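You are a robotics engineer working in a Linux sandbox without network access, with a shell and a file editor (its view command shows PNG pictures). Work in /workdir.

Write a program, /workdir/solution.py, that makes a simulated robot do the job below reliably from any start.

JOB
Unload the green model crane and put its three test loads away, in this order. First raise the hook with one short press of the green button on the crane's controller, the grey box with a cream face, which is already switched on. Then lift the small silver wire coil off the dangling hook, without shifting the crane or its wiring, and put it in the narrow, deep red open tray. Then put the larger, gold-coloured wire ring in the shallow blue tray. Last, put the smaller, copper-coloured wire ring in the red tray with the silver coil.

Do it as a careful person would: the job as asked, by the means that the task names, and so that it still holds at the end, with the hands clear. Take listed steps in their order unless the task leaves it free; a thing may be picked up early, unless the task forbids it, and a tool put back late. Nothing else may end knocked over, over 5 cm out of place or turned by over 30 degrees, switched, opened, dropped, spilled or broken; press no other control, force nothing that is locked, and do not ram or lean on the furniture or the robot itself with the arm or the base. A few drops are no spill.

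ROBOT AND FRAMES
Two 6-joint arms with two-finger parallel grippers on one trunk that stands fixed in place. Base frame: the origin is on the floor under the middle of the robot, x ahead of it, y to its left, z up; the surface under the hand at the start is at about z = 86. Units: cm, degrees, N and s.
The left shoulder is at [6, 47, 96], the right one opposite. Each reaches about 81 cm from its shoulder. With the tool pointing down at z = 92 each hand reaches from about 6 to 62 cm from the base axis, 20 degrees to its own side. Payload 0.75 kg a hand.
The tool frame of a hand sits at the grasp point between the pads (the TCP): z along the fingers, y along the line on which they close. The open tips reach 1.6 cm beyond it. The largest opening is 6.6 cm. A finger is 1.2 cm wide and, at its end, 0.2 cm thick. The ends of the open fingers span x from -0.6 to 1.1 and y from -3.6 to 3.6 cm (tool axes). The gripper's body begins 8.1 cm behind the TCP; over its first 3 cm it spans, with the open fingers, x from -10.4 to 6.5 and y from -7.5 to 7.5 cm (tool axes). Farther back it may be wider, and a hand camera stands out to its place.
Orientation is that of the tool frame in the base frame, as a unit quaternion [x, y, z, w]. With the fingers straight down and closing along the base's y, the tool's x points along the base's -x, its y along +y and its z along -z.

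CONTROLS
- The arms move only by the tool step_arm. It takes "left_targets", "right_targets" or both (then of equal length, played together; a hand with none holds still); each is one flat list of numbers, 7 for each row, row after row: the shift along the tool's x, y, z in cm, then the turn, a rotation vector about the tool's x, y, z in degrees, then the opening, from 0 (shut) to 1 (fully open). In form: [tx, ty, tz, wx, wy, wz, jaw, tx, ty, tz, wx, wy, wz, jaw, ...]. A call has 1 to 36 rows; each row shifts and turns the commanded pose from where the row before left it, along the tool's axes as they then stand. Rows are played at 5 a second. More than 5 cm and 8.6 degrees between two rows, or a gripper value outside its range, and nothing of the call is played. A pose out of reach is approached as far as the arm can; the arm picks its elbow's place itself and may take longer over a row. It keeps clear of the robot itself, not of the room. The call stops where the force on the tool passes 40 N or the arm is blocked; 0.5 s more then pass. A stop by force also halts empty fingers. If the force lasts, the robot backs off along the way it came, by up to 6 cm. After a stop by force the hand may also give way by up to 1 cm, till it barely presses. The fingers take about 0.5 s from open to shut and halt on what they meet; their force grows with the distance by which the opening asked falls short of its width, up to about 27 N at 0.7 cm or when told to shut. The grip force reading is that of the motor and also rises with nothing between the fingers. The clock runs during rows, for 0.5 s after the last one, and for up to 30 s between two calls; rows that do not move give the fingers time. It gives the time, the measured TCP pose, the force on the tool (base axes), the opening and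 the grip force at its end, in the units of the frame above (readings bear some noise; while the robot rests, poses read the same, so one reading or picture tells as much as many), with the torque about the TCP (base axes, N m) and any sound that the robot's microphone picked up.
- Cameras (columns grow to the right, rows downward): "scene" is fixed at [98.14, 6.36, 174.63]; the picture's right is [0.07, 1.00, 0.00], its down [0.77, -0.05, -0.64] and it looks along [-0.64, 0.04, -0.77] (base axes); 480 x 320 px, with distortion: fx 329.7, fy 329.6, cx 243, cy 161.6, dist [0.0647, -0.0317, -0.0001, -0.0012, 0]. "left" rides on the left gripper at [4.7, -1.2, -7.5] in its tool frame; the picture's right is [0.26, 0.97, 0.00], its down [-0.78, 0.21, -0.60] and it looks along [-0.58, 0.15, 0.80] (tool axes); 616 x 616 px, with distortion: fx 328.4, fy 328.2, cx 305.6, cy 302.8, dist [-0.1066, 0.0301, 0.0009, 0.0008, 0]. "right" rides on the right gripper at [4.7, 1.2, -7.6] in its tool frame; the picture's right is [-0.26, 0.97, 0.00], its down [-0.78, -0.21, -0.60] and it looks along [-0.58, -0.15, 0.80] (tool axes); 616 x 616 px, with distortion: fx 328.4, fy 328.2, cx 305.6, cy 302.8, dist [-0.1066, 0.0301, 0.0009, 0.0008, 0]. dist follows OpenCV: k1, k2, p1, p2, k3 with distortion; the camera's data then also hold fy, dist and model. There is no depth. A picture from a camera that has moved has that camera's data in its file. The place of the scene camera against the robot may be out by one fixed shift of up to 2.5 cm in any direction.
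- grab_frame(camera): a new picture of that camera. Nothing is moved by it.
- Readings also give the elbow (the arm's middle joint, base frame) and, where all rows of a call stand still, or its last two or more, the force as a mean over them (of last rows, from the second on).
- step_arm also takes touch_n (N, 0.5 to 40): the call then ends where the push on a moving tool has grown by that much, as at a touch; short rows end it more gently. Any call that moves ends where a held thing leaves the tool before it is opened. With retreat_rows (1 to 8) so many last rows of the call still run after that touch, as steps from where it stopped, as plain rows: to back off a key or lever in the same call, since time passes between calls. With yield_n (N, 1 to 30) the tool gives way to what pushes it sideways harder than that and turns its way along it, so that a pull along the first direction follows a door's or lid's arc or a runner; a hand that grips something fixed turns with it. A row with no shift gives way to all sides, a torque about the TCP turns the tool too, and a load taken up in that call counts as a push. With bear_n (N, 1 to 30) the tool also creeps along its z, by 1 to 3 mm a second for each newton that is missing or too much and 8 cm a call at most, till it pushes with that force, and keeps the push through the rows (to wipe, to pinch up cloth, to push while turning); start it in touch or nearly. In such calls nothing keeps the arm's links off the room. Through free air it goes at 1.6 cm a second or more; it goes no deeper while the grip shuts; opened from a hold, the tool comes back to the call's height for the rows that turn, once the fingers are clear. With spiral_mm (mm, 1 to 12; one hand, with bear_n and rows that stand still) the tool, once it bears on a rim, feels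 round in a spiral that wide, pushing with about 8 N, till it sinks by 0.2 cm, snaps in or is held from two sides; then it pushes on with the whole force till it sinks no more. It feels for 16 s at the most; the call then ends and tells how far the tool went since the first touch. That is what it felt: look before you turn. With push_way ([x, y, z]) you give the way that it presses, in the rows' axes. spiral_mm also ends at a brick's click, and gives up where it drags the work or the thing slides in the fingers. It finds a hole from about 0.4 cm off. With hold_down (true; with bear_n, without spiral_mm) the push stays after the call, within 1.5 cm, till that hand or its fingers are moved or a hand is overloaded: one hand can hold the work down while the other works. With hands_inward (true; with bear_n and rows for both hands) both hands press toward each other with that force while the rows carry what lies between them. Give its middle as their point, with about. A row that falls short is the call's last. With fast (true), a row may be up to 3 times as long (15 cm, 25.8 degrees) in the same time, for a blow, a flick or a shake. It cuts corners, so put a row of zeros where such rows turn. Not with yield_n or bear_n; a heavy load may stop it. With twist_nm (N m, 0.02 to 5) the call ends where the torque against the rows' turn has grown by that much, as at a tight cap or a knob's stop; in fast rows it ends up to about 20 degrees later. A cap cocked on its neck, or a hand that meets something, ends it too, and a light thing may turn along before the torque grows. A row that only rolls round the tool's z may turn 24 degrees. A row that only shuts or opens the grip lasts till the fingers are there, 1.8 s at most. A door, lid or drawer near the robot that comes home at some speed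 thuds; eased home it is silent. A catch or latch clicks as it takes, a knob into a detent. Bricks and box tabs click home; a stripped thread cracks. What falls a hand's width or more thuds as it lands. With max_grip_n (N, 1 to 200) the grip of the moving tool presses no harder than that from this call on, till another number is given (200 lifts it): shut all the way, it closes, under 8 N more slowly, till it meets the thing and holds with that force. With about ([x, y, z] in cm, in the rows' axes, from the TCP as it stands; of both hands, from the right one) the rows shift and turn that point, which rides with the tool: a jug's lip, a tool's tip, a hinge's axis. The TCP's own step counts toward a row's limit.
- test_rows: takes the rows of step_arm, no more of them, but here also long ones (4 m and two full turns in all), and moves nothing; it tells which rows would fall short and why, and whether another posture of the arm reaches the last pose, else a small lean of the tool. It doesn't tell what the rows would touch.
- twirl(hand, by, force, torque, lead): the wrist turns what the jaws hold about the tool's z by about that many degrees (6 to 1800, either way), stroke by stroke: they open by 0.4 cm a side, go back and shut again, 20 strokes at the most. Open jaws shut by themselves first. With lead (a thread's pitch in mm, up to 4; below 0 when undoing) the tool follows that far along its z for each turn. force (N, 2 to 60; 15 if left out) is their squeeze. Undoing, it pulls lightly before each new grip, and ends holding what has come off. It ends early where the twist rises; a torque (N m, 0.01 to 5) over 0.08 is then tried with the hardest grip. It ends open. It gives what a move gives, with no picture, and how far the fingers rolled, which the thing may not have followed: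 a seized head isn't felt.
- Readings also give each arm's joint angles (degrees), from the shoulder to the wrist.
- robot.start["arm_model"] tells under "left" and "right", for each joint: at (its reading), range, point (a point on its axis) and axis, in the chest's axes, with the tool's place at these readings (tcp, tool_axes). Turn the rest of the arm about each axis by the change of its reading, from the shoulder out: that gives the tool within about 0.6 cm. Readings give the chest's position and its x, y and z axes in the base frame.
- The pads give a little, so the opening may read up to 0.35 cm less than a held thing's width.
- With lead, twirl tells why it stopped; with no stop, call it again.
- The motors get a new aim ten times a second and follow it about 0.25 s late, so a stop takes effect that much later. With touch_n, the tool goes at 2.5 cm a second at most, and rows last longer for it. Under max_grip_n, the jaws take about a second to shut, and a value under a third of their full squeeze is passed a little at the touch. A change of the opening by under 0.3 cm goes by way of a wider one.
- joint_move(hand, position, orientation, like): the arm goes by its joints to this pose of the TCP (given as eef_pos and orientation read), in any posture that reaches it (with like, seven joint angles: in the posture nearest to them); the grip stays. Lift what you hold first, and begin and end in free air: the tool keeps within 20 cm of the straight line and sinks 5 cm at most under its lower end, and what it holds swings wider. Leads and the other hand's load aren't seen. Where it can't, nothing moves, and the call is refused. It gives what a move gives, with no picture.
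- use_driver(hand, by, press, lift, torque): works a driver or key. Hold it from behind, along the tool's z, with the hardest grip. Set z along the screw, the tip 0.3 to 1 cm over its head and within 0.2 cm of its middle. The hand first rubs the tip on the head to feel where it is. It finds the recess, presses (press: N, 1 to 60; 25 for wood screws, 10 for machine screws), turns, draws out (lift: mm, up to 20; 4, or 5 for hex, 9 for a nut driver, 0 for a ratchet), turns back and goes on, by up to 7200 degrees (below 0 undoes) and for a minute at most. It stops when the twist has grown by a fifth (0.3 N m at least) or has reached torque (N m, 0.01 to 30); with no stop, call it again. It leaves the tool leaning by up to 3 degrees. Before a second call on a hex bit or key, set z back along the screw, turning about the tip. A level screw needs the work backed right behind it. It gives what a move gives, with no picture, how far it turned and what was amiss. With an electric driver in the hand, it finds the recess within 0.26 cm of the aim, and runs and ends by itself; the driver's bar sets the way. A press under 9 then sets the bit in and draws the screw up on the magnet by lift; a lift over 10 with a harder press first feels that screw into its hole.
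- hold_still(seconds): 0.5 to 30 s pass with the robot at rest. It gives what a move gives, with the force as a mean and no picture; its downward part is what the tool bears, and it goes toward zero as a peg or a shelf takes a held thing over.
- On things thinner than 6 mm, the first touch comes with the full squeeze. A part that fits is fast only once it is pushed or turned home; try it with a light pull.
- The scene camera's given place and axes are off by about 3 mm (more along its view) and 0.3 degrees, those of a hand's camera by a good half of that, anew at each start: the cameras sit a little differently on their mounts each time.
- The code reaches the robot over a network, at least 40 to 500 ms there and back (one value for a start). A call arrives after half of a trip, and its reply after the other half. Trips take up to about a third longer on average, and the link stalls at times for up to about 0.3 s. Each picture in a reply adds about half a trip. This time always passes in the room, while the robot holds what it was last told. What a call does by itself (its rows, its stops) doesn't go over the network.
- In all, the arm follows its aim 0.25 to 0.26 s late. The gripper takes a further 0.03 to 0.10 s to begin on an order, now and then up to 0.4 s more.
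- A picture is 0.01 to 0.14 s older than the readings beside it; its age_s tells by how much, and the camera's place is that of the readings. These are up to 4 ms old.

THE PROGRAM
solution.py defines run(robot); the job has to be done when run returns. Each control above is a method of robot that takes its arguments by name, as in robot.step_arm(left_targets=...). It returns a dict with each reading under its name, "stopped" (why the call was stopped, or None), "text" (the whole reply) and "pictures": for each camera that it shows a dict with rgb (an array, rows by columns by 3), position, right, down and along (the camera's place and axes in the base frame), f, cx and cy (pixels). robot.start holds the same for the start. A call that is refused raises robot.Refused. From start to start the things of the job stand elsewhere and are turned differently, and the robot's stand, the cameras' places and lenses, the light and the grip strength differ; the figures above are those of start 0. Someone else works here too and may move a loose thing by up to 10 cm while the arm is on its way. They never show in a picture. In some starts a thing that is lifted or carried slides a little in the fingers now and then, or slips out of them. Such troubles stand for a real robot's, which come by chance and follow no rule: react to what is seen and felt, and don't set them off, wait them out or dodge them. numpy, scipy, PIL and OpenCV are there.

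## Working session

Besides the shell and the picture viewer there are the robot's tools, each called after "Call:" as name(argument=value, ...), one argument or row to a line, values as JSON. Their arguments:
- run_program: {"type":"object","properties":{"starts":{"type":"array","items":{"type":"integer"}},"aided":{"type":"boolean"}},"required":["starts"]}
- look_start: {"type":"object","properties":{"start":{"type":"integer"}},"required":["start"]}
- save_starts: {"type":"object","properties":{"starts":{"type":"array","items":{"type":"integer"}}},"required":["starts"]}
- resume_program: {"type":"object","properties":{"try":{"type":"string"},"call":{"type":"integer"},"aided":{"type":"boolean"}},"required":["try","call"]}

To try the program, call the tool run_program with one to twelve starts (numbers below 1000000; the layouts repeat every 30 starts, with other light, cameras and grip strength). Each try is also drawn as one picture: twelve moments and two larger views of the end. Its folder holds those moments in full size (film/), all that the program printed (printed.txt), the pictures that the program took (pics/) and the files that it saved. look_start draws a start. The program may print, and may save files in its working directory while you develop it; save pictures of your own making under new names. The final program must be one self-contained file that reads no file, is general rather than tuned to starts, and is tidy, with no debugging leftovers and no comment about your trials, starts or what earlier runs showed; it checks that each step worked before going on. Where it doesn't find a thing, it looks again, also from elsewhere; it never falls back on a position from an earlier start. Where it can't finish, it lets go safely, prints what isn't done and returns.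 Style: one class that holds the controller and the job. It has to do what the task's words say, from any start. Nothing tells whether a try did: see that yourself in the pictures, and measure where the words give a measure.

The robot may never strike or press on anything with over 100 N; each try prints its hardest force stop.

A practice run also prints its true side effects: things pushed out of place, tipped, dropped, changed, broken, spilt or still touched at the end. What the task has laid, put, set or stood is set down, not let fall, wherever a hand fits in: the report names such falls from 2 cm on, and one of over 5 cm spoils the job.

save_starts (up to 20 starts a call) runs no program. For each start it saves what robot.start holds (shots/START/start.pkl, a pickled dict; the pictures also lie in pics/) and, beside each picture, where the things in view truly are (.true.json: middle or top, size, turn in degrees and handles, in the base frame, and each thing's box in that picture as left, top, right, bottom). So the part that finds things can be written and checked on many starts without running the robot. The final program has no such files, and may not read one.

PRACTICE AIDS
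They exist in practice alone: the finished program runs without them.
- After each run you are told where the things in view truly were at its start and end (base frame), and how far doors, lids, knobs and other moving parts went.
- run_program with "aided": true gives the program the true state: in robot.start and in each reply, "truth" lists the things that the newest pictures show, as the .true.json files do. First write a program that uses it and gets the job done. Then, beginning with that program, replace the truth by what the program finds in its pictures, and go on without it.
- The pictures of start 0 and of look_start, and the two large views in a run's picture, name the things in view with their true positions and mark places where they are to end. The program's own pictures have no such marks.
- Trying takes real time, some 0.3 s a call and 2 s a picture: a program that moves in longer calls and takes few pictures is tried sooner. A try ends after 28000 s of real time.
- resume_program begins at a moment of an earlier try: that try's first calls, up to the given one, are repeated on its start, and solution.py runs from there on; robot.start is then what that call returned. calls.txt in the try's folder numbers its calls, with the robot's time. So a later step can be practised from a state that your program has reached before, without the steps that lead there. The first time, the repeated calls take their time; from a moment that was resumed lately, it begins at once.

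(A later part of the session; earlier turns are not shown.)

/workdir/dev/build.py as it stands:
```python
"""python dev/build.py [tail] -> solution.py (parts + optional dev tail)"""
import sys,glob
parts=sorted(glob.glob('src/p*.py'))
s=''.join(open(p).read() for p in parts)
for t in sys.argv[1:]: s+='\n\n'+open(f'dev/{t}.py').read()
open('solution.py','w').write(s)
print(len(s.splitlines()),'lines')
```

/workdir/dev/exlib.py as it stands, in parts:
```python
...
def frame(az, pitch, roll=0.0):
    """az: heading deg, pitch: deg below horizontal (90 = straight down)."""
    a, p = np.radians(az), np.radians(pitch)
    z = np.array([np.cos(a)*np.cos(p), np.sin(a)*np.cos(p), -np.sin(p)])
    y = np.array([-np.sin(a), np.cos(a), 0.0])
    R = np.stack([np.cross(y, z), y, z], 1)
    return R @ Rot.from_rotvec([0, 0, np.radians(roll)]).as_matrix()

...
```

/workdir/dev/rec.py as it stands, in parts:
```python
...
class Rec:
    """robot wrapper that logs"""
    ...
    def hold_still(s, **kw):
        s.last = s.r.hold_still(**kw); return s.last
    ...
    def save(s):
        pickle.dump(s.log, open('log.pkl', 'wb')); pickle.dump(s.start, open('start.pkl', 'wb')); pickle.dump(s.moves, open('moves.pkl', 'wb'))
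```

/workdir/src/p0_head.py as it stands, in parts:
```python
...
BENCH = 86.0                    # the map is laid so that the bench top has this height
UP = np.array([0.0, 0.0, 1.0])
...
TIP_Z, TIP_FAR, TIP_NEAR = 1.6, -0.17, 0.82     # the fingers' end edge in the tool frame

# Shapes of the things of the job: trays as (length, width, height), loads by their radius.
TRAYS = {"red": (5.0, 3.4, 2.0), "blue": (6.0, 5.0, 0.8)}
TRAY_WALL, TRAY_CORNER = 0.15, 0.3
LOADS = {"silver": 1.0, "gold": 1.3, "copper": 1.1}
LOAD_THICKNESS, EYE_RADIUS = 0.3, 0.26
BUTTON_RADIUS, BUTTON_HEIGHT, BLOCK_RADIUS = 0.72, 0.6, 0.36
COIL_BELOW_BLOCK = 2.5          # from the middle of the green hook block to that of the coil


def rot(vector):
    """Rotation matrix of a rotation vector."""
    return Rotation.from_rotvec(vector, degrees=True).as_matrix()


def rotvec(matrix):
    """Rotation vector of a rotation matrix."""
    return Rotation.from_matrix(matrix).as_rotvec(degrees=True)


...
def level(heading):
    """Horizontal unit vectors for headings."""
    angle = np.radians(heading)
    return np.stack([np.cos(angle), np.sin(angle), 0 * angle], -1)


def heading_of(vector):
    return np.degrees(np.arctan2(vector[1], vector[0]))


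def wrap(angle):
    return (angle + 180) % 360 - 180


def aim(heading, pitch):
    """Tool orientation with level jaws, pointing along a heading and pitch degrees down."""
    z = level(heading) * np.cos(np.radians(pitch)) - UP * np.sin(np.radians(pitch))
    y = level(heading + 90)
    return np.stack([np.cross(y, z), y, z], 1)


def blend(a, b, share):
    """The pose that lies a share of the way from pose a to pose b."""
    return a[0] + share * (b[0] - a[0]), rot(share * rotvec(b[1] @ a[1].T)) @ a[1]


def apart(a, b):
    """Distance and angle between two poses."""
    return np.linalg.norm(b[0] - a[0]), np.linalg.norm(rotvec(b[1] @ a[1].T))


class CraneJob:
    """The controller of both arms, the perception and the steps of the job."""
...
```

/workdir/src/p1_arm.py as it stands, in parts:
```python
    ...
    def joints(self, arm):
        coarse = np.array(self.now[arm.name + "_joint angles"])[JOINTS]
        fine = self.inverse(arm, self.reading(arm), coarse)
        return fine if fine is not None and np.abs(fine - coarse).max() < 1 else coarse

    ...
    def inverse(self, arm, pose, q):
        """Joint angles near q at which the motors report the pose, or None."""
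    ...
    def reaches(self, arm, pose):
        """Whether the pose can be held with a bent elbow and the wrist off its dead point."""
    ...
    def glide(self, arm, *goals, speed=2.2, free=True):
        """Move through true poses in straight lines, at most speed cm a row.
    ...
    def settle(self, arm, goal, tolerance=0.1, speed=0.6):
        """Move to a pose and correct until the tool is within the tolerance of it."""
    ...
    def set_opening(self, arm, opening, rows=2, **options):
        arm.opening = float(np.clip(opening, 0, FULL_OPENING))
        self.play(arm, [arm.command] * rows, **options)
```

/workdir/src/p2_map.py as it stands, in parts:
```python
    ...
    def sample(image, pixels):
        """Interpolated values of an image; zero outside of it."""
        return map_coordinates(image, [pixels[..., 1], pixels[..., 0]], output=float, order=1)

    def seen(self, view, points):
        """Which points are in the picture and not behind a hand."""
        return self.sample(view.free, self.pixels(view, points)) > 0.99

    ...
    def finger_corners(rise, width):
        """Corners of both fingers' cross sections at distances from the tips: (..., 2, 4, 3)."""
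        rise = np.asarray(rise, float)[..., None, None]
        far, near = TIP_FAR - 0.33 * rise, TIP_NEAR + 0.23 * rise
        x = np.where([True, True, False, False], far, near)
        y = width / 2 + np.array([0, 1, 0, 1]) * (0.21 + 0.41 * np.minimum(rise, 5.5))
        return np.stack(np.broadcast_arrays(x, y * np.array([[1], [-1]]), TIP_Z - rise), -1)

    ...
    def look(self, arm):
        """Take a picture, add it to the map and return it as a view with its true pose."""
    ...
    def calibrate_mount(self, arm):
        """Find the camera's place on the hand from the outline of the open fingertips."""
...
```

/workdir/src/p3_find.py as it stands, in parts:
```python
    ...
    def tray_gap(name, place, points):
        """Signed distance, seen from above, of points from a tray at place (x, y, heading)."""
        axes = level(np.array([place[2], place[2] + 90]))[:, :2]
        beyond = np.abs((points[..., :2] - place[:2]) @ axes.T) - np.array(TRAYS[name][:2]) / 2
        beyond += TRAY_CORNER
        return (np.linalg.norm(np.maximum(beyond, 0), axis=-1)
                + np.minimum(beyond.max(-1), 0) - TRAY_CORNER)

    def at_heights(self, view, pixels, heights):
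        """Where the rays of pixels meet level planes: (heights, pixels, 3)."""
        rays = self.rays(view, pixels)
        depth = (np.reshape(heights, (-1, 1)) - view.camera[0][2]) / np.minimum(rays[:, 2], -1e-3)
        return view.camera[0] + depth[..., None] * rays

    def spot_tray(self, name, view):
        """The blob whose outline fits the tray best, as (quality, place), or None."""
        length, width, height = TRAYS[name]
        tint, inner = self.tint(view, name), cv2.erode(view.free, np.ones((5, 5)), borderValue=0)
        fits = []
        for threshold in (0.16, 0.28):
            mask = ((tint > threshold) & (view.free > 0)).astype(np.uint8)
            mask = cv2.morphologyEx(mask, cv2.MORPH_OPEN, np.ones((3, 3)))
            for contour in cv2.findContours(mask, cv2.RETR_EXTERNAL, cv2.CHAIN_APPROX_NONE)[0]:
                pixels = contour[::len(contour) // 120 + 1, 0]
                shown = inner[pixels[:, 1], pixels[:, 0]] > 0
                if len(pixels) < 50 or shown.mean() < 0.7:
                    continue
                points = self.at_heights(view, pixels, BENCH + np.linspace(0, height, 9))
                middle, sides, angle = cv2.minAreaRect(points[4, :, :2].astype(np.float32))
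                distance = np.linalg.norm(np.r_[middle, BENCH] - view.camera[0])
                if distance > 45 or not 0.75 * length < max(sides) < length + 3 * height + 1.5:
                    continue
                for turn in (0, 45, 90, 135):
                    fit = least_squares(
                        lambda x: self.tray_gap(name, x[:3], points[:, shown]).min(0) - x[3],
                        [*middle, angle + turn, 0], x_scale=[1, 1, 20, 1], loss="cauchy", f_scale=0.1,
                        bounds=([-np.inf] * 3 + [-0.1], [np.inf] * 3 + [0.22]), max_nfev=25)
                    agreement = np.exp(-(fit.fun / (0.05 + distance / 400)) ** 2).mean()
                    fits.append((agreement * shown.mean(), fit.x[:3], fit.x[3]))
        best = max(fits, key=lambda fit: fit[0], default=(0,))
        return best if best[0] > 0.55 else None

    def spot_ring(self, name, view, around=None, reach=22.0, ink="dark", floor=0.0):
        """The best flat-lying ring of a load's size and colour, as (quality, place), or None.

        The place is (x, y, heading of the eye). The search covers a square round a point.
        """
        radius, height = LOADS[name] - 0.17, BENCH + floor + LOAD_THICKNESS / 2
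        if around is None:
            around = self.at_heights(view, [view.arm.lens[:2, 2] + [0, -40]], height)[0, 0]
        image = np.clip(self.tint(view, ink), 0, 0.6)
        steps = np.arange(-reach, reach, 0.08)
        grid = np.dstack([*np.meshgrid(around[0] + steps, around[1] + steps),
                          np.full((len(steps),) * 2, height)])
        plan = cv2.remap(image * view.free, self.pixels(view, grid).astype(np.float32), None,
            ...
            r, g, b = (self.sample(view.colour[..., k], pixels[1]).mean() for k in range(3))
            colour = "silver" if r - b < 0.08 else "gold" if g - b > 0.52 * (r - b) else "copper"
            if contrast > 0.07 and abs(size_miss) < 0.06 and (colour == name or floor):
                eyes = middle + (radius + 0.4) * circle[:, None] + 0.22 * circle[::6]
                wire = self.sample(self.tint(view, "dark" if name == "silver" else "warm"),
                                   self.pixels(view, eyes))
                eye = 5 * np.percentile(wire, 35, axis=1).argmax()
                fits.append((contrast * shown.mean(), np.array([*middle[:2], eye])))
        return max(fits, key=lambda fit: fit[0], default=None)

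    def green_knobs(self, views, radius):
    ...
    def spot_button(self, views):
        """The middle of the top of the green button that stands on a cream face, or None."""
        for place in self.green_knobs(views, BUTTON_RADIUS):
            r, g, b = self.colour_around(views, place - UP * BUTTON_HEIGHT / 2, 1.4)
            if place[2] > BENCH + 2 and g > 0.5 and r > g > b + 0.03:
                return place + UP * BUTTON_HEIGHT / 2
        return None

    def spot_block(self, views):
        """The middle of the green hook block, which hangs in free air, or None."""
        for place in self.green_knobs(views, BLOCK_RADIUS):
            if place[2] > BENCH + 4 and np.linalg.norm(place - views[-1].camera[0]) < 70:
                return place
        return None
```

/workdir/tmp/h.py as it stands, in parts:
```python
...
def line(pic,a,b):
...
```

View /workdir/tmp/v.png

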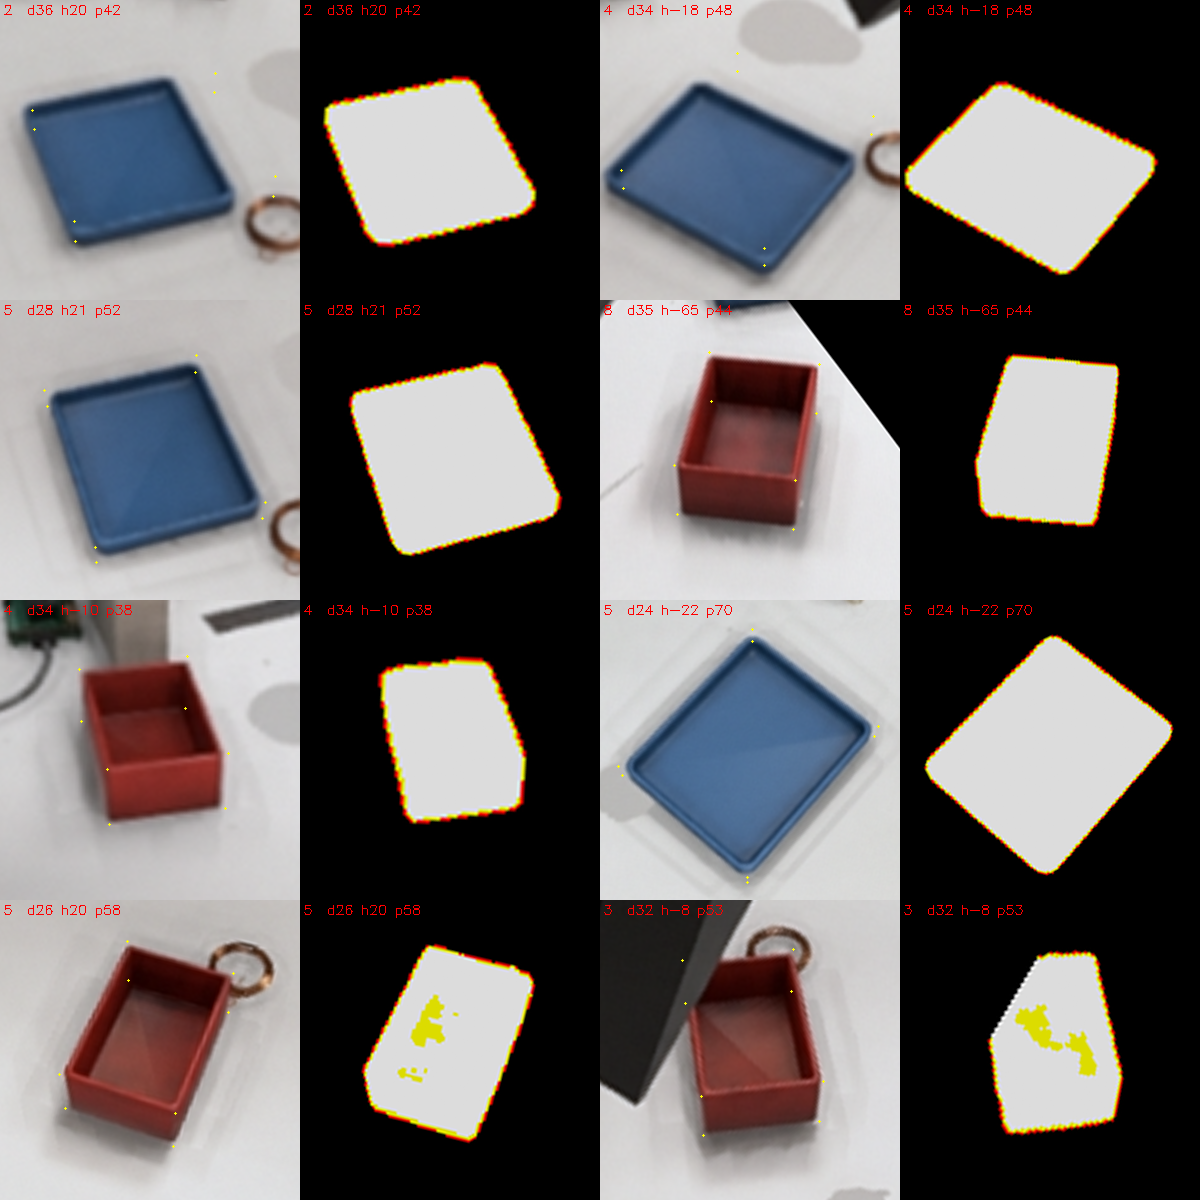

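```bash
cd /workdir; python - <<'EOF'
s=open('src/p0_head.py').read()
s=s.replace('''# Shapes of the things''','''# The hand behind the fingers, as boxes in the tool frame: x from, x to, half width, z from, z to.
HAND = np.array([(-3, 3, 7.6, -12, -8.1), (-3.5, 3.5, 3.5, -24, -12),
                 (-10.6, -3, 3.5, -16, -9.5), (2, 6.6, 2.6, -9.5, -6.2)])

# Shapes of the things''')
s=s.replace('TRAY_WALL, TRAY_CORNER = 0.15, 0.3','TRAY_WALL, TRAY_CORNER = 0.15, 0.25')
s=s.replace('COIL_BELOW_BLOCK = 2.5 ','COIL_BELOW_BLOCK = 2.4 ')
s=s.replace('''def blend(a, b, share):''','''def box_distance(beyond):
    """Signed distance from a box, given by how far points lie beyond it along each axis."""
    return np.linalg.norm(np.maximum(beyond, 0), axis=-1) + np.minimum(beyond.max(-1), 0)


def blend(a, b, share):''')
open('src/p0_head.py','w').write(s)

s=open('src/p3_find.py').read()
s=s.replace('''        beyond += TRAY_CORNER
        return (np.linalg.norm(np.maximum(beyond, 0), axis=-1)
                + np.minimum(beyond.max(-1), 0) - TRAY_CORNER)
''','''        return box_distance(beyond + TRAY_CORNER) - TRAY_CORNER
''')
a=s.index('    def spot_tray'); b=s.index('    def spot_ring')
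s=s[:a]+'''    def spot_tray(self, name, view, guess=None):
        """The place (x, y, heading) at which the tray fits a blob's outline best, or None.

        With a guess to confirm, much of the outline may be hidden.
        """
        length, _, height = TRAYS[name]
        tint, inner = self.tint(view, name), cv2.erode(view.free, np.ones((5, 5)), borderValue=0)
        best, best_agreement = None, 0.75
        for threshold in (0.16, 0.28):
            mask = ((tint > threshold) & (view.free > 0)).astype(np.uint8)
            mask = cv2.morphologyEx(mask, cv2.MORPH_OPEN, np.ones((3, 3)))
            for contour in cv2.findContours(mask, cv2.RETR_EXTERNAL, cv2.CHAIN_APPROX_NONE)[0]:
                pixels = contour[::len(contour) // 120 + 1, 0]
                shown = inner[pixels[:, 1], pixels[:, 0]] > 0
                if len(pixels) < 50 or shown.mean() < (0.7 if guess is None else 0.35):
                    continue
                points = self.at_heights(view, pixels, BENCH + np.linspace(0, height, 9))
                middle, sides, angle = cv2.minAreaRect(points[4, :, :2].astype(np.float32))
                distance = np.linalg.norm(np.r_[middle, BENCH] - view.camera[0])
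                if distance > 48 or not 0.75 * length < max(sides) < length + 3 * height + 1.5:
                    continue
                starts = [[*middle, angle + turn] for turn in range(0, 180, 45)]
                for start in starts if guess is None else [guess]:
                    def misfit(x):
                        gaps = self.tray_gap(name, x[:3], points[:, shown]).min(0) - x[3]
                        return np.r_[gaps, (x - [*start, -0.08]) * [0.1, 0.1, 0.002, 1]]
                    fit = least_squares(misfit, [*start, -0.08], x_scale=[1, 1, 20, 1], loss="cauchy",
                                        f_scale=0.1, max_nfev=25)
                    agreement = np.exp(-(fit.fun[:-4] / (0.07 + distance / 300)) ** 2).mean()
                    near = guess is None or np.linalg.norm(fit.x[:2] - guess[:2]) < 1
                    if agreement > best_agreement and -0.25 < fit.x[3] < 0.12 and near:
                        best, best_agreement = fit.x[:3], agreement
        return best

'''+s[b:]
s=s.replace('''        """The best flat-lying ring of a load's size and colour, as (quality, place), or None.

        The place is (x, y, heading of the eye). The search covers a square round a point.
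        """''','''        """The place (x, y, heading of the eye) of a load that lies flat, or None.

        The search covers a square round a point, on the bench or on a floor above it.
        """''')
s=s.replace("        return max(fits, key=lambda fit: fit[0], default=None)\n","        return max(fits, key=lambda fit: fit[0], default=(0, None))[1]\n")
s+='''    def coil_heading(self, views, block):
        """The heading toward which the hook opens; the hanging coil's plane is square to it."""
        inks = [np.minimum(self.tint(view, "dark"), 0.75) for view in views]

        def ink(points):
            """The darkness that nearly all views agree on, which clutter behind can't fake."""
            values = [np.where(self.seen(view, points), self.sample(image, self.pixels(view, points)), 1)
                      for view, image in zip(views, inks)]
            return np.sort(values, axis=0)[:2].mean(0)
        headings = np.arange(0, 180, 3)
        across, up = (level(np.arange(0, 360, 10)) * (LOADS["silver"] - 0.15)).T[:2, :, None]
        ring = block + across * level(headings + 90)[:, None] + (up - COIL_BELOW_BLOCK) * UP
        fit = np.minimum(ink(ring), 0.4).mean(1)
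        weights = np.maximum(fit - 0.85 * fit.max() - 0.15 * fit.min(), 0)
        heading = heading_of(weights @ level(2 * headings)) / 2
        shank = [ink(block + HOOK_SHANK[:, :1] * level(heading + turn) + HOOK_SHANK[:, 1:] * UP).mean()
                 for turn in (0, 180)]
        self.debug = (fit, shank)
        return wrap(heading + 180 * np.argmax(shank))

'''
open('src/p3_find.py','w').write(s)
s=open('src/p0_head.py').read()
s=s.replace('''

def rot(vector):''','''HOOK_SHANK = np.array([(-0.12, -0.62), (-0.17, -0.66), (-0.21, -0.71)])    # (to the opening, up)


def rot(vector):''')
open('src/p0_head.py','w').write(s)
EOF
cat > src/p4_plan.py <<'EOF'
    # ---------------------------------------------------------------- planning

    def obstacles(self, but=None):
        """Points on all that stands on the bench: the map's cloud, the trays and the hoist line."""
        points = self.cloud
        if len(points):
            points = points[cKDTree(points).query_ball_point(points, 2.0, return_length=True) > 2]
        parts = []
        for name in set(TRAYS) & set(self.things):
            place, (length, width, height) = self.things[name], TRAYS[name]
            points = points[(self.tray_gap(name, place, points) > 1) | (points[:, 2] > BENCH + 3)]
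            axes = level(np.array([place[2], place[2] + 90]))
            corners = np.r_[place[:2], BENCH] + np.array(
                [(1, 1), (1, -1), (-1, -1), (-1, 1)]) * [length / 2, width / 2] @ axes
            rim = np.linspace(corners, np.roll(corners, 1, 0), 16).reshape(-1, 3)
            parts += [rim + share * height * UP for share in (0.1, 0.55, 1) if name != but]
        if "block" in self.things:
            block = self.things["block"]
            points = points[(np.linalg.norm((points - block)[:, :2], axis=1) > 1.4)
                            | (points[:, 2] > block[2] + 2) | (points[:, 2] < block[2] - 6)]
            parts += [block + np.arange(-1, 6, 0.5)[:, None] * UP] * (but != "block")
        return np.vstack([points] + parts)

    def clearance(self, pose, opening, points):
        """The least distance of the hand and its load from the points."""
        local = (points - pose[0]) @ pose[1]
        local = local[np.linalg.norm(local + [0, 0, 9], axis=1) < 20]
        x, y, z = local.T
        y, rise = np.abs(y), np.clip(TIP_Z - z, 0, 9)
        bulge = np.where(rise > 4.2, 0.9, 0)
        beyond = [(np.maximum(TIP_FAR - 0.33 * rise - x, x - TIP_NEAR - 0.23 * rise - bulge),
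                   np.maximum(opening / 2 - y, y - opening / 2 - 0.21 - 0.41 * np.minimum(rise, 6.5)),
                   np.maximum(z - TIP_Z, -8.1 - z))]
        beyond += [(np.maximum(x0 - x, x - x1), y - half, np.maximum(z0 - z, z - z1))
                   for x0, x1, half, z0, z1 in HAND]
        gaps = box_distance(np.moveaxis(beyond, 1, 2)).ravel()
        if self.held:
            gaps = np.r_[gaps, np.linalg.norm(local - self.held.middle, axis=1) - 1.6]
        return gaps.min(initial=9.0)

    @staticmethod
    def hover(place, turn, distance, under=0.0):
        """The pose from which a place lies a distance ahead, and under the fingers in the picture."""
        return place - turn @ [under, 0, distance], turn

    def route_clearance(self, arm, goals):
        """The least clearance along a route away from its ends, or None if it can't be followed."""
        points, start, q = self.obstacles(), self.pose(arm), self.joints(arm)
        ends = [(pose[0], self.clearance(pose, arm.opening, points)) for pose in (start, goals[-1])]
        least = 9.0
        for goal in goals:
            length, angle = apart(start, goal)
            for share in np.linspace(0, 1, int(max(length / 1.5, angle / 8)) + 2)[1:]:
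                pose = blend(start, goal, share)
                q = self.inverse(arm, pose, q)
                if q is None or q[4] < 6:
                    return None
                gap = self.clearance(pose, arm.opening, points)
                excused = min(end_gap + 0.3 * np.linalg.norm(pose[0] - end) for end, end_gap in ends)
                least = min(least, gap if gap < excused - 0.2 else 9.0)
            start = goal
        return least

    def travel(self, arm, goal, speed=3.0):
        """Move to a pose, over or round what is in the way; a load is kept low."""
        start, routes = self.pose(arm), []
        middle = (start[0] + goal[0]) / 2
        bearing = self.bearing(arm, middle)
        detours = sorted(product((0, 2, 4, 8), (0, 5, 10, 16), (False, True)),
                         key=lambda d: d[0] * (4 if self.held else 1) + d[1] + 3 * d[2])
        for lift, back, square in detours:
            turn = aim(bearing, 75) if square else blend(start, goal, 0.5)[1]
            floor = min(start[0][2], goal[0][2]) + lift
            route = [(start[0], start[1]), (middle - back * level(bearing), turn), goal]
            route = [(np.r_[p[:2], max(p[2], floor)], r) for p, r in route]
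            route = [pose for pose, needed in zip(
                route, (start[0][2] < floor, back or square, goal[0][2] < floor)) if needed] + [goal]
            gap = self.route_clearance(arm, route)
            if gap is not None:
                routes.append((gap, route))
                if gap > 2:
                    break
        gap, route = max(routes, key=lambda item: item[0], default=(-1, None))
        if gap < 0.3:
            raise RuntimeError(f"the {arm.name} hand finds no free way")
        return self.glide(arm, *route, speed=speed)

    def visit(self, arm, poses, margin=2.0):
        """Look from the first of the poses that is within reach and clear; None if there is none."""
        points = self.obstacles()
        for pose in poses:
            if self.clearance(pose, arm.opening, points) > margin and self.reaches(arm, pose):
                self.travel(arm, pose)
                return self.look(arm)
        return None

    def plan_grasp(self, name, place):
        """The pose and the opening with which the fingers straddle a load that lies flat."""
        arm, points, options = self.right, self.obstacles(), []
        middle = np.r_[place[:2], BENCH]
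        bearing = self.bearing(arm, middle)
        for heading, pitch, play in product(range(-120, 121, 8), (90, 78, 66, 54), (1.4, 0.7)):
            turn, opening = aim(bearing + heading, pitch), 2 * LOADS[name] + play
            tip = np.array([0.33 if pitch == 90 else TIP_NEAR - 0.2, 0, TIP_Z])
            position = middle - turn @ tip
            position[2] = BENCH - (turn @ [TIP_NEAR, 0, TIP_Z])[2]
            eye = abs(wrap(2 * (bearing + heading + 90 - place[2]))) / 2
            if eye < 44:
                continue
            gap = min(self.clearance((position + lift * UP, turn), opening, points) for lift in (0, 2))
            merit = (3 * min(gap, 0.6) + 0.4 * min(gap, 2) + 0.4 * play - abs(eye - 54) / 50
                     - (90 - pitch) / 25 - abs(heading) / 300)
            if gap > 0.08:
                options.append((merit, (position, turn), opening))
        for _, pose, opening in sorted(options, key=lambda option: -option[0]):
            if self.reaches(arm, pose) and self.reaches(arm, (pose[0] + 3.5 * UP, pose[1])):
                return pose, opening
        raise RuntimeError(f"the fingers cannot get at the {name} load")

    def load_points(self):
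        """Points on the outline of the held load, in the tool frame."""
        held, circle = self.held, level(np.arange(0, 360, 15))
        axes = np.array([held.eye, np.cross(held.normal, held.eye), held.normal])
        radius = LOADS[held.name]
        faces = [radius * circle + side * LOAD_THICKNESS / 2 * UP for side in (1, -1)]
        eye = [radius + EYE_RADIUS, 0, 0] + EYE_RADIUS * circle[::2]
        return held.middle + np.vstack(faces + [eye]) @ axes

    def plan_release(self, tray, drop):
        """The pose that holds the load a drop over the tray's floor with most room to the walls.

        A load that is held on edge is tipped, with room left for it to come down flat.
        """
        arm, held, place = self.right, self.held, self.things[tray]
        length, width, height = TRAYS[tray]
        axes, floor = level(np.array([place[2], place[2] + 90])), BENCH + TRAY_WALL
        room = np.array([length, width]) / 2 - TRAY_WALL
        bearing, load = self.bearing(arm, np.r_[place[:2], BENCH]), self.load_points()
        fingers = self.finger_corners(np.arange(0, 3.1, 0.25), held.release).reshape(-1, 3)
        on_edge, options = abs(held.normal[1]) > 0.5, []
        for heading, lean, roll in product(range(-120, 121, 6), range(0, 57, 7),
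                                           (-20, 0, 20) if on_edge else (0,)):
            turn = rot(-lean * level(bearing + 90)) @ aim(bearing + heading, 90) @ rot([roll, 0, 0])
            parts, tips, normal = load @ turn.T, fingers @ turn.T, turn @ held.normal
            lift = max(floor + drop - parts[:, 2].min(), floor + 0.15 - tips[:, 2].min())
            slope = np.degrees(np.arccos(abs(normal[2])))
            footprint = [parts, tips[tips[:, 2] + lift < BENCH + height + 0.2]]
            if on_edge:
                foot = parts[parts[:, 2].argmin()]
                footprint.append((parts - foot) @ rot(
                    slope * np.sign(normal[2]) * level(heading_of(normal) - 90)).T + foot)
            span = np.vstack(footprint) @ axes.T
            margin = (room - np.ptp(span, axis=0) / 2).min()
            position = np.r_[place[:2], lift] - (span.min(0) + span.max(0)) / 2 @ axes
            merit = (min(margin, 0.8) - lean / 150 - abs(heading) / 1500
                     - (max(slope - 72, 0) / 30 if on_edge else slope / 250))
            if margin > -0.05:
                options.append((merit, margin, (position, turn)))
        points = self.obstacles(but=tray)
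        for wanted in (1.8, 0.5):
            for _, margin, pose in sorted(options, key=lambda option: -option[0]):
                above = (pose[0] + 3 * UP, pose[1])
                if (self.reaches(arm, above) and self.reaches(arm, pose) and min(
                        self.clearance((pose[0] + lift * UP, pose[1]), held.release, points) + extra
                        for lift, extra in ((0, 1.3), (1.5, 0.3), (3, 0))) > wanted):
                    self.note("release", margin, pose[0], rotvec(pose[1] @ aim(bearing, 90).T))
                    return pose
        raise RuntimeError(f"the hand cannot bring the load into the {tray} tray")

EOF
cat > src/p5_job.py <<'EOF'
    # ---------------------------------------------------------------- the job

    def note(self, *words):
        pass

    def survey(self, arm, stations):
        """Look over the bench from stations, which also calibrates the arm and its camera."""
        for *position, heading, pitch in stations:
            self.glide(arm, (np.array(position, float), aim(heading, pitch)), speed=3.5)
            self.look(arm)
        self.calibrate_mount(arm)

    def spot(self, name, view):
        return self.spot_tray(name, view) if name in TRAYS else self.spot_ring(name, view)

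    def recall(self, name):
        """Note where the newest picture that shows a tray or a flat load has it."""
        for view in self.views[::-1]:
            place = self.spot(name, view)
            if place is not None:
                self.things[name] = place
                return

EOF
cat > dev/ex6.py <<'EOF'
def run(robot):
    r = Rec(robot); J = CraneJob(r); J.note = print
    L, R = J.left, J.right
    try:
        J.glide(L, (np.array([30, 38, 107.]), aim(-10, 85)), speed=3.5)
        J.survey(R, ((30, -24, 104, 0, 88), (24, -20, 103, 35, 90), (28, -9, 104, 50, 85), (32, -6, 104, 5, 70), (35, -17, 102, 25, 80), (37, -27, 103, 45, 65)))
        J.survey(L, ((30, 38, 107, -10, 85), (34, 30, 104, -40, 78), (37, 20, 104, -15, 72), (37, 34, 101, -35, 55), (43, 28, 102, -55, 72)))
        for n in TRAYS: J.recall(n)
        block = J.things['block'] = J.spot_block(J.views)
        r.tag = 'hook'
        J.set_opening(R, 3.5)
        vs = [J.visit(R, [J.hover(block - UP, aim(h, 40), d) for d in (9, 11, 13)]) for h in (5, 25, 60, 42)]
        block = J.things['block'] = J.spot_block(vs)
        print('block', block, J.coil_heading(vs, block), J.debug[1])
        r.tag = 'button'
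        B = J.spot_button(J.views); b = J.bearing(L, B)
        pitch = next(p for p in (75, 68, 60, 52, 45) if J.reaches(L, (B + 3 * UP, aim(b, p))))
        vs = [J.visit(L, [J.hover(B, aim(b + h, pitch - 5), 7)]) for h in (25, -25)]
        J.set_opening(L, 0, rows=3)
        turn = aim(b, pitch)
        vs.append(J.visit(L, [J.hover(B, turn, 5.5, 1.5)]))
        B = J.spot_button(vs); print('button', B, pitch)
        def at(h): return B + h * UP - turn @ [TIP_NEAR - 0.15, 0, TIP_Z] + UP * 0.15 * np.cos(np.radians(pitch)), turn
        J.settle(L, at(1.2)); J.look(L)
        for extra, hold in ((0.3, 0), (0.8, 0), (1.3, 0), (1.3, 2)):
            J.settle(L, at(1.2))
            J.glide(L, at(0.5), speed=0.4, free=False)
            z0 = J.pose(L)[0][2] - at(0)[0][2]
            p, t = L.command
            down = (p - UP * (z0 + 0.3 + extra), t)
            J.play(L, [blend(L.command, down, 0.5)] + [down] * (1 + hold) + [(p + 3 * UP, t)] * 3)
            r.tag = f'press {extra}'
            J.robot.hold_still(seconds=1); v = J.look(R); J.look(L)
            T = {t['name']: t for t in r.log[-2]['reply']['truth']}
            print(extra, hold, round(z0, 2), T['solder coil']['centre'], T['solder coil']['yaw'], J.now['stopped'])
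            if T['solder coil']['centre'][2] > 93.3: break
        for k in range(3):
            J.robot.hold_still(seconds=1); v = J.look(R)
            T = {t['name']: t for t in r.log[-1]['reply']['truth']}
            print(T['solder coil']['centre'], T['solder coil']['yaw'])
    except Exception:
        traceback.print_exc()
    r.save()
EOF
python dev/build.py rec ex6
```

```text
1022 lines
```

Call:
run_program(
  starts=[1,27],
  aided=true,
)

```text
start 1: the program ran to its end; ended at 124 s after 81 calls; force stops 0; side effects: none; picture: runs/009_start1/film.png
truly, at the start (base frame, cm): hook up button middle [54.2, 15.0, 90.3], slid to -0.0 (shut 0.0, open 0.3); solder coil middle [62.3, -5.5, 91.7], turned -118.0 degrees; small red tray middle [35.0, -11.0, 87.0], turned -133.0 degrees; brass wire coil middle [42.7, -22.0, 86.2], turned -90.0 degrees; blue load tray middle [32.1, -2.8, 86.4], turned 163.0 degrees; copper wire coil middle [47.7, -12.0, 86.2], turned -90.0 degrees; blue shop towel middle [37.3, 61.3, 86.1]; crane controller plug middle [55.3, 69.0, 90.3], turned -90.0 degrees; crane controller cord middle [51.7, 50.1, 87.0]; hoist line middle [62.3, -5.5, 96.3], slid to 0.0 (shut -4.4, open 6.9); soldering iron rest middle [67.1, 54.0, 88.3], turned -90.0 degrees; crane hook middle [62.3, -5.5, 93.7], turned to -0.0 degrees (shut -100.0, open 100.0); connector box middle [60.2, -5.9, 88.0], turned -85.0 degrees; soldering iron middle [67.6, 54.0, 89.7], turned 180.0 degrees; control cable middle [56.7, 2.3, 86.3]; solder reel middle [73.0, 66.0, 87.4], turned -90.0 degrees
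truly, at the end (base frame, cm): hook up button middle [54.2, 15.0, 90.3], slid to -0.0 (shut 0.0, open 0.3); solder coil middle [62.3, -5.5, 93.6], turned -118.0 degrees; small red tray middle [35.0, -11.0, 87.0], turned -133.0 degrees; brass wire coil middle [42.7, -22.0, 86.2], turned -90.0 degrees; blue load tray middle [32.1, -2.8, 86.4], turned 163.0 degrees; copper wire coil middle [47.7, -12.0, 86.2], turned -90.0 degrees; hook down button middle [54.2, 12.0, 90.3], slid to -0.0 (shut 0.0, open 0.3); speed dial middle [57.7, 12.5, 90.7], turned to -0.0 degrees (shut -60.0, open 60.0); swing right button middle [54.2, 19.4, 90.3], slid to -0.0 (shut 0.0, open 0.3); hoist line middle [62.3, -5.5, 98.9], slid to -1.22 (shut -3.0, open 4.6); hoist line middle [62.3, -5.5, 99.8], slid to -0.61 (shut -1.5, open 2.4); hoist line middle [62.3, -5.5, 98.1], slid to -1.84 (shut -4.4, open 6.9); hoist line middle [62.3, -5.5, 100.5], turned to -0.0 degrees (shut -80.0, open 80.0); crane controller middle [55.8, 17.2, 88.0], turned -90.0 degrees; crane hook middle [62.3, -5.5, 95.6], turned to -0.0 degrees (shut -100.0, open 100.0); swing left button middle [54.2, 22.4, 90.3], slid to -0.0 (shut 0.0, open 0.3)
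truly, parts that move: hook up button slides from 0 (shut) to 3 (open) mm: -0 at the start, -0 to -0 on the way, -0 at the end; hoist line slides from -44 (shut) to 69 (open) mm: 0 at the start, -18.4 to 0 on the way, -18.4 at the end; crane hook turns from -100 (shut) to 100 (open) degrees: -0 at the start, -0 to -0 on the way, -0 at the end; swing left button slides from 0 (shut) to 3 (open) mm: -0 at the start, -0 to -0 on the way, -0 at the end; swing right button slides from 0 (shut) to 3 (open) mm: -0 at the start, -0 to -0 on the way, -0 at the end; crane power switch turns from -12 (shut) to 12 (open) degrees: 12 at the start, 12 to 12 on the way, 12 at the end; hook down button slides from 0 (shut) to 3 (open) mm: -0 at the start, -0 to -0 on the way, -0 at the end; speed dial turns from -60 (shut) to 60 (open) degrees: -0 at the start, -0 to -0 on the way, -0 at the end
block [61.62 -5.2  93.78] 153.13715509592055 [np.float64(0.02826983079720304), np.float64(0.4870772852132454)]
button [53.89 15.16 90.66] 75
0.3 0 0.69 [62.3, -5.5, 91.7] -118.0 None
0.8 0 0.59 [62.3, -5.5, 92.0] -118.0 None
1.3 0 0.45 [62.3, -5.5, 92.5] -118.0 None
1.3 2 0.6 [62.3, -5.5, 93.6] -118.0 None
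[62.3, -5.5, 93.6] -118.0
[62.3, -5.5, 93.6] -118.0
[62.3, -5.5, 93.6] -118.0

start 27: the program ran to its end; ended at 117 s after 71 calls; force stops 0; side effects: none; picture: runs/009_start27/film.png
truly, at the start (base frame, cm): hook up button middle [59.2, 10.0, 90.3], slid to -0.0 (shut 0.0, open 0.3); solder coil middle [67.3, -10.5, 91.7], turned -118.0 degrees; small red tray middle [43.9, -0.3, 87.0], turned -173.0 degrees; brass wire coil middle [47.7, -27.0, 86.2], turned -90.0 degrees; blue load tray middle [42.5, -19.1, 86.4], turned -115.0 degrees; copper wire coil middle [52.7, -17.0, 86.2], turned -90.0 degrees; blue shop towel middle [42.3, 56.3, 86.1]; crane controller plug middle [60.3, 64.0, 90.3], turned -90.0 degrees; crane controller cord middle [56.7, 45.1, 87.0]; soldering iron rest middle [72.1, 49.0, 88.3], turned -90.0 degrees; crane hook middle [67.3, -10.5, 93.7], turned to -0.0 degrees (shut -100.0, open 100.0); connector box middle [65.2, -10.9, 88.0], turned -85.0 degrees; soldering iron middle [72.6, 49.0, 89.7], turned 180.0 degrees; solder reel middle [78.0, 61.0, 87.4], turned -90.0 degrees
truly, at the end (base frame, cm): hook up button middle [59.2, 10.0, 90.3], slid to -0.0 (shut 0.0, open 0.3); solder coil middle [67.3, -10.5, 94.1], turned -118.0 degrees; small red tray middle [43.9, -0.3, 87.0], turned -173.0 degrees; blue load tray middle [42.5, -19.1, 86.4], turned -115.0 degrees; hoist line middle [67.3, -10.5, 98.7], slid to -2.41 (shut -4.4, open 6.9); hoist line middle [67.3, -10.5, 99.3], slid to -1.61 (shut -3.0, open 4.6); hoist line middle [67.3, -10.5, 99.9], slid to -0.8 (shut -1.5, open 2.4); hook down button middle [59.2, 7.0, 90.3], slid to -0.0 (shut 0.0, open 0.3); crane hook middle [67.3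, -10.5, 96.1], turned to -0.0 degrees (shut -100.0, open 100.0); speed dial middle [62.7, 7.5, 90.7], turned to 0.0 degrees (shut -60.0, open 60.0); swing right button middle [59.2, 14.4, 90.3], slid to -0.0 (shut 0.0, open 0.3); crane controller middle [60.8, 12.2, 88.0], turned -90.0 degrees; swing left button middle [59.2, 17.4, 90.3], slid to -0.0 (shut 0.0, open 0.3); crane power switch middle [62.9, 17.1, 90.3], turned to 12.0 degrees (shut -12.0, open 12.0); crane boom middle [72.0, -15.4, 95.2], turned to -0.0 degrees (shut 0.0, open 360.0); connector box middle [65.2, -10.9, 88.0], turned -85.0 degrees
truly, parts that move: hook up button slides from 0 (shut) to 3 (open) mm: -0 at the start, -0 to 1.7 on the way, -0 at the end; crane hook turns from -100 (shut) to 100 (open) degrees: -0 at the start, -0 to -0 on the way, -0 at the end; swing left button slides from 0 (shut) to 3 (open) mm: -0 at the start, -0 to -0 on the way, -0 at the end; swing right button slides from 0 (shut) to 3 (open) mm: -0 at the start, -0 to -0 on the way, -0 at the end; crane power switch turns from -12 (shut) to 12 (open) degrees: 12 at the start, 12 to 12 on the way, 12 at the end; hoist line slides from -44 (shut) to 69 (open) mm: 0 at the start, -24.1 to 0 on the way, -24.1 at the end; hook down button slides from 0 (shut) to 3 (open) mm: -0 at the start, -0 to -0 on the way, -0 at the end; speed dial turns from -60 (shut) to 60 (open) degrees: -0 at the start, -0 to -0 on the way, 0 at the end
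block [66.58 -9.78 93.82] 154.13802914449167 [np.float64(0.013156365199148977), np.float64(0.48418242710319553)]
button [58.82 10.05 90.58] 68
0.3 0 0.14 [67.3, -10.5, 91.7] -118.0 None
0.8 0 -0.3 [67.3, -10.5, 94.1] -118.0 None
[67.3, -10.5, 94.1] -118.0
[67.3, -10.5, 94.1] -118.0
[67.3, -10.5, 94.1] -118.0
```

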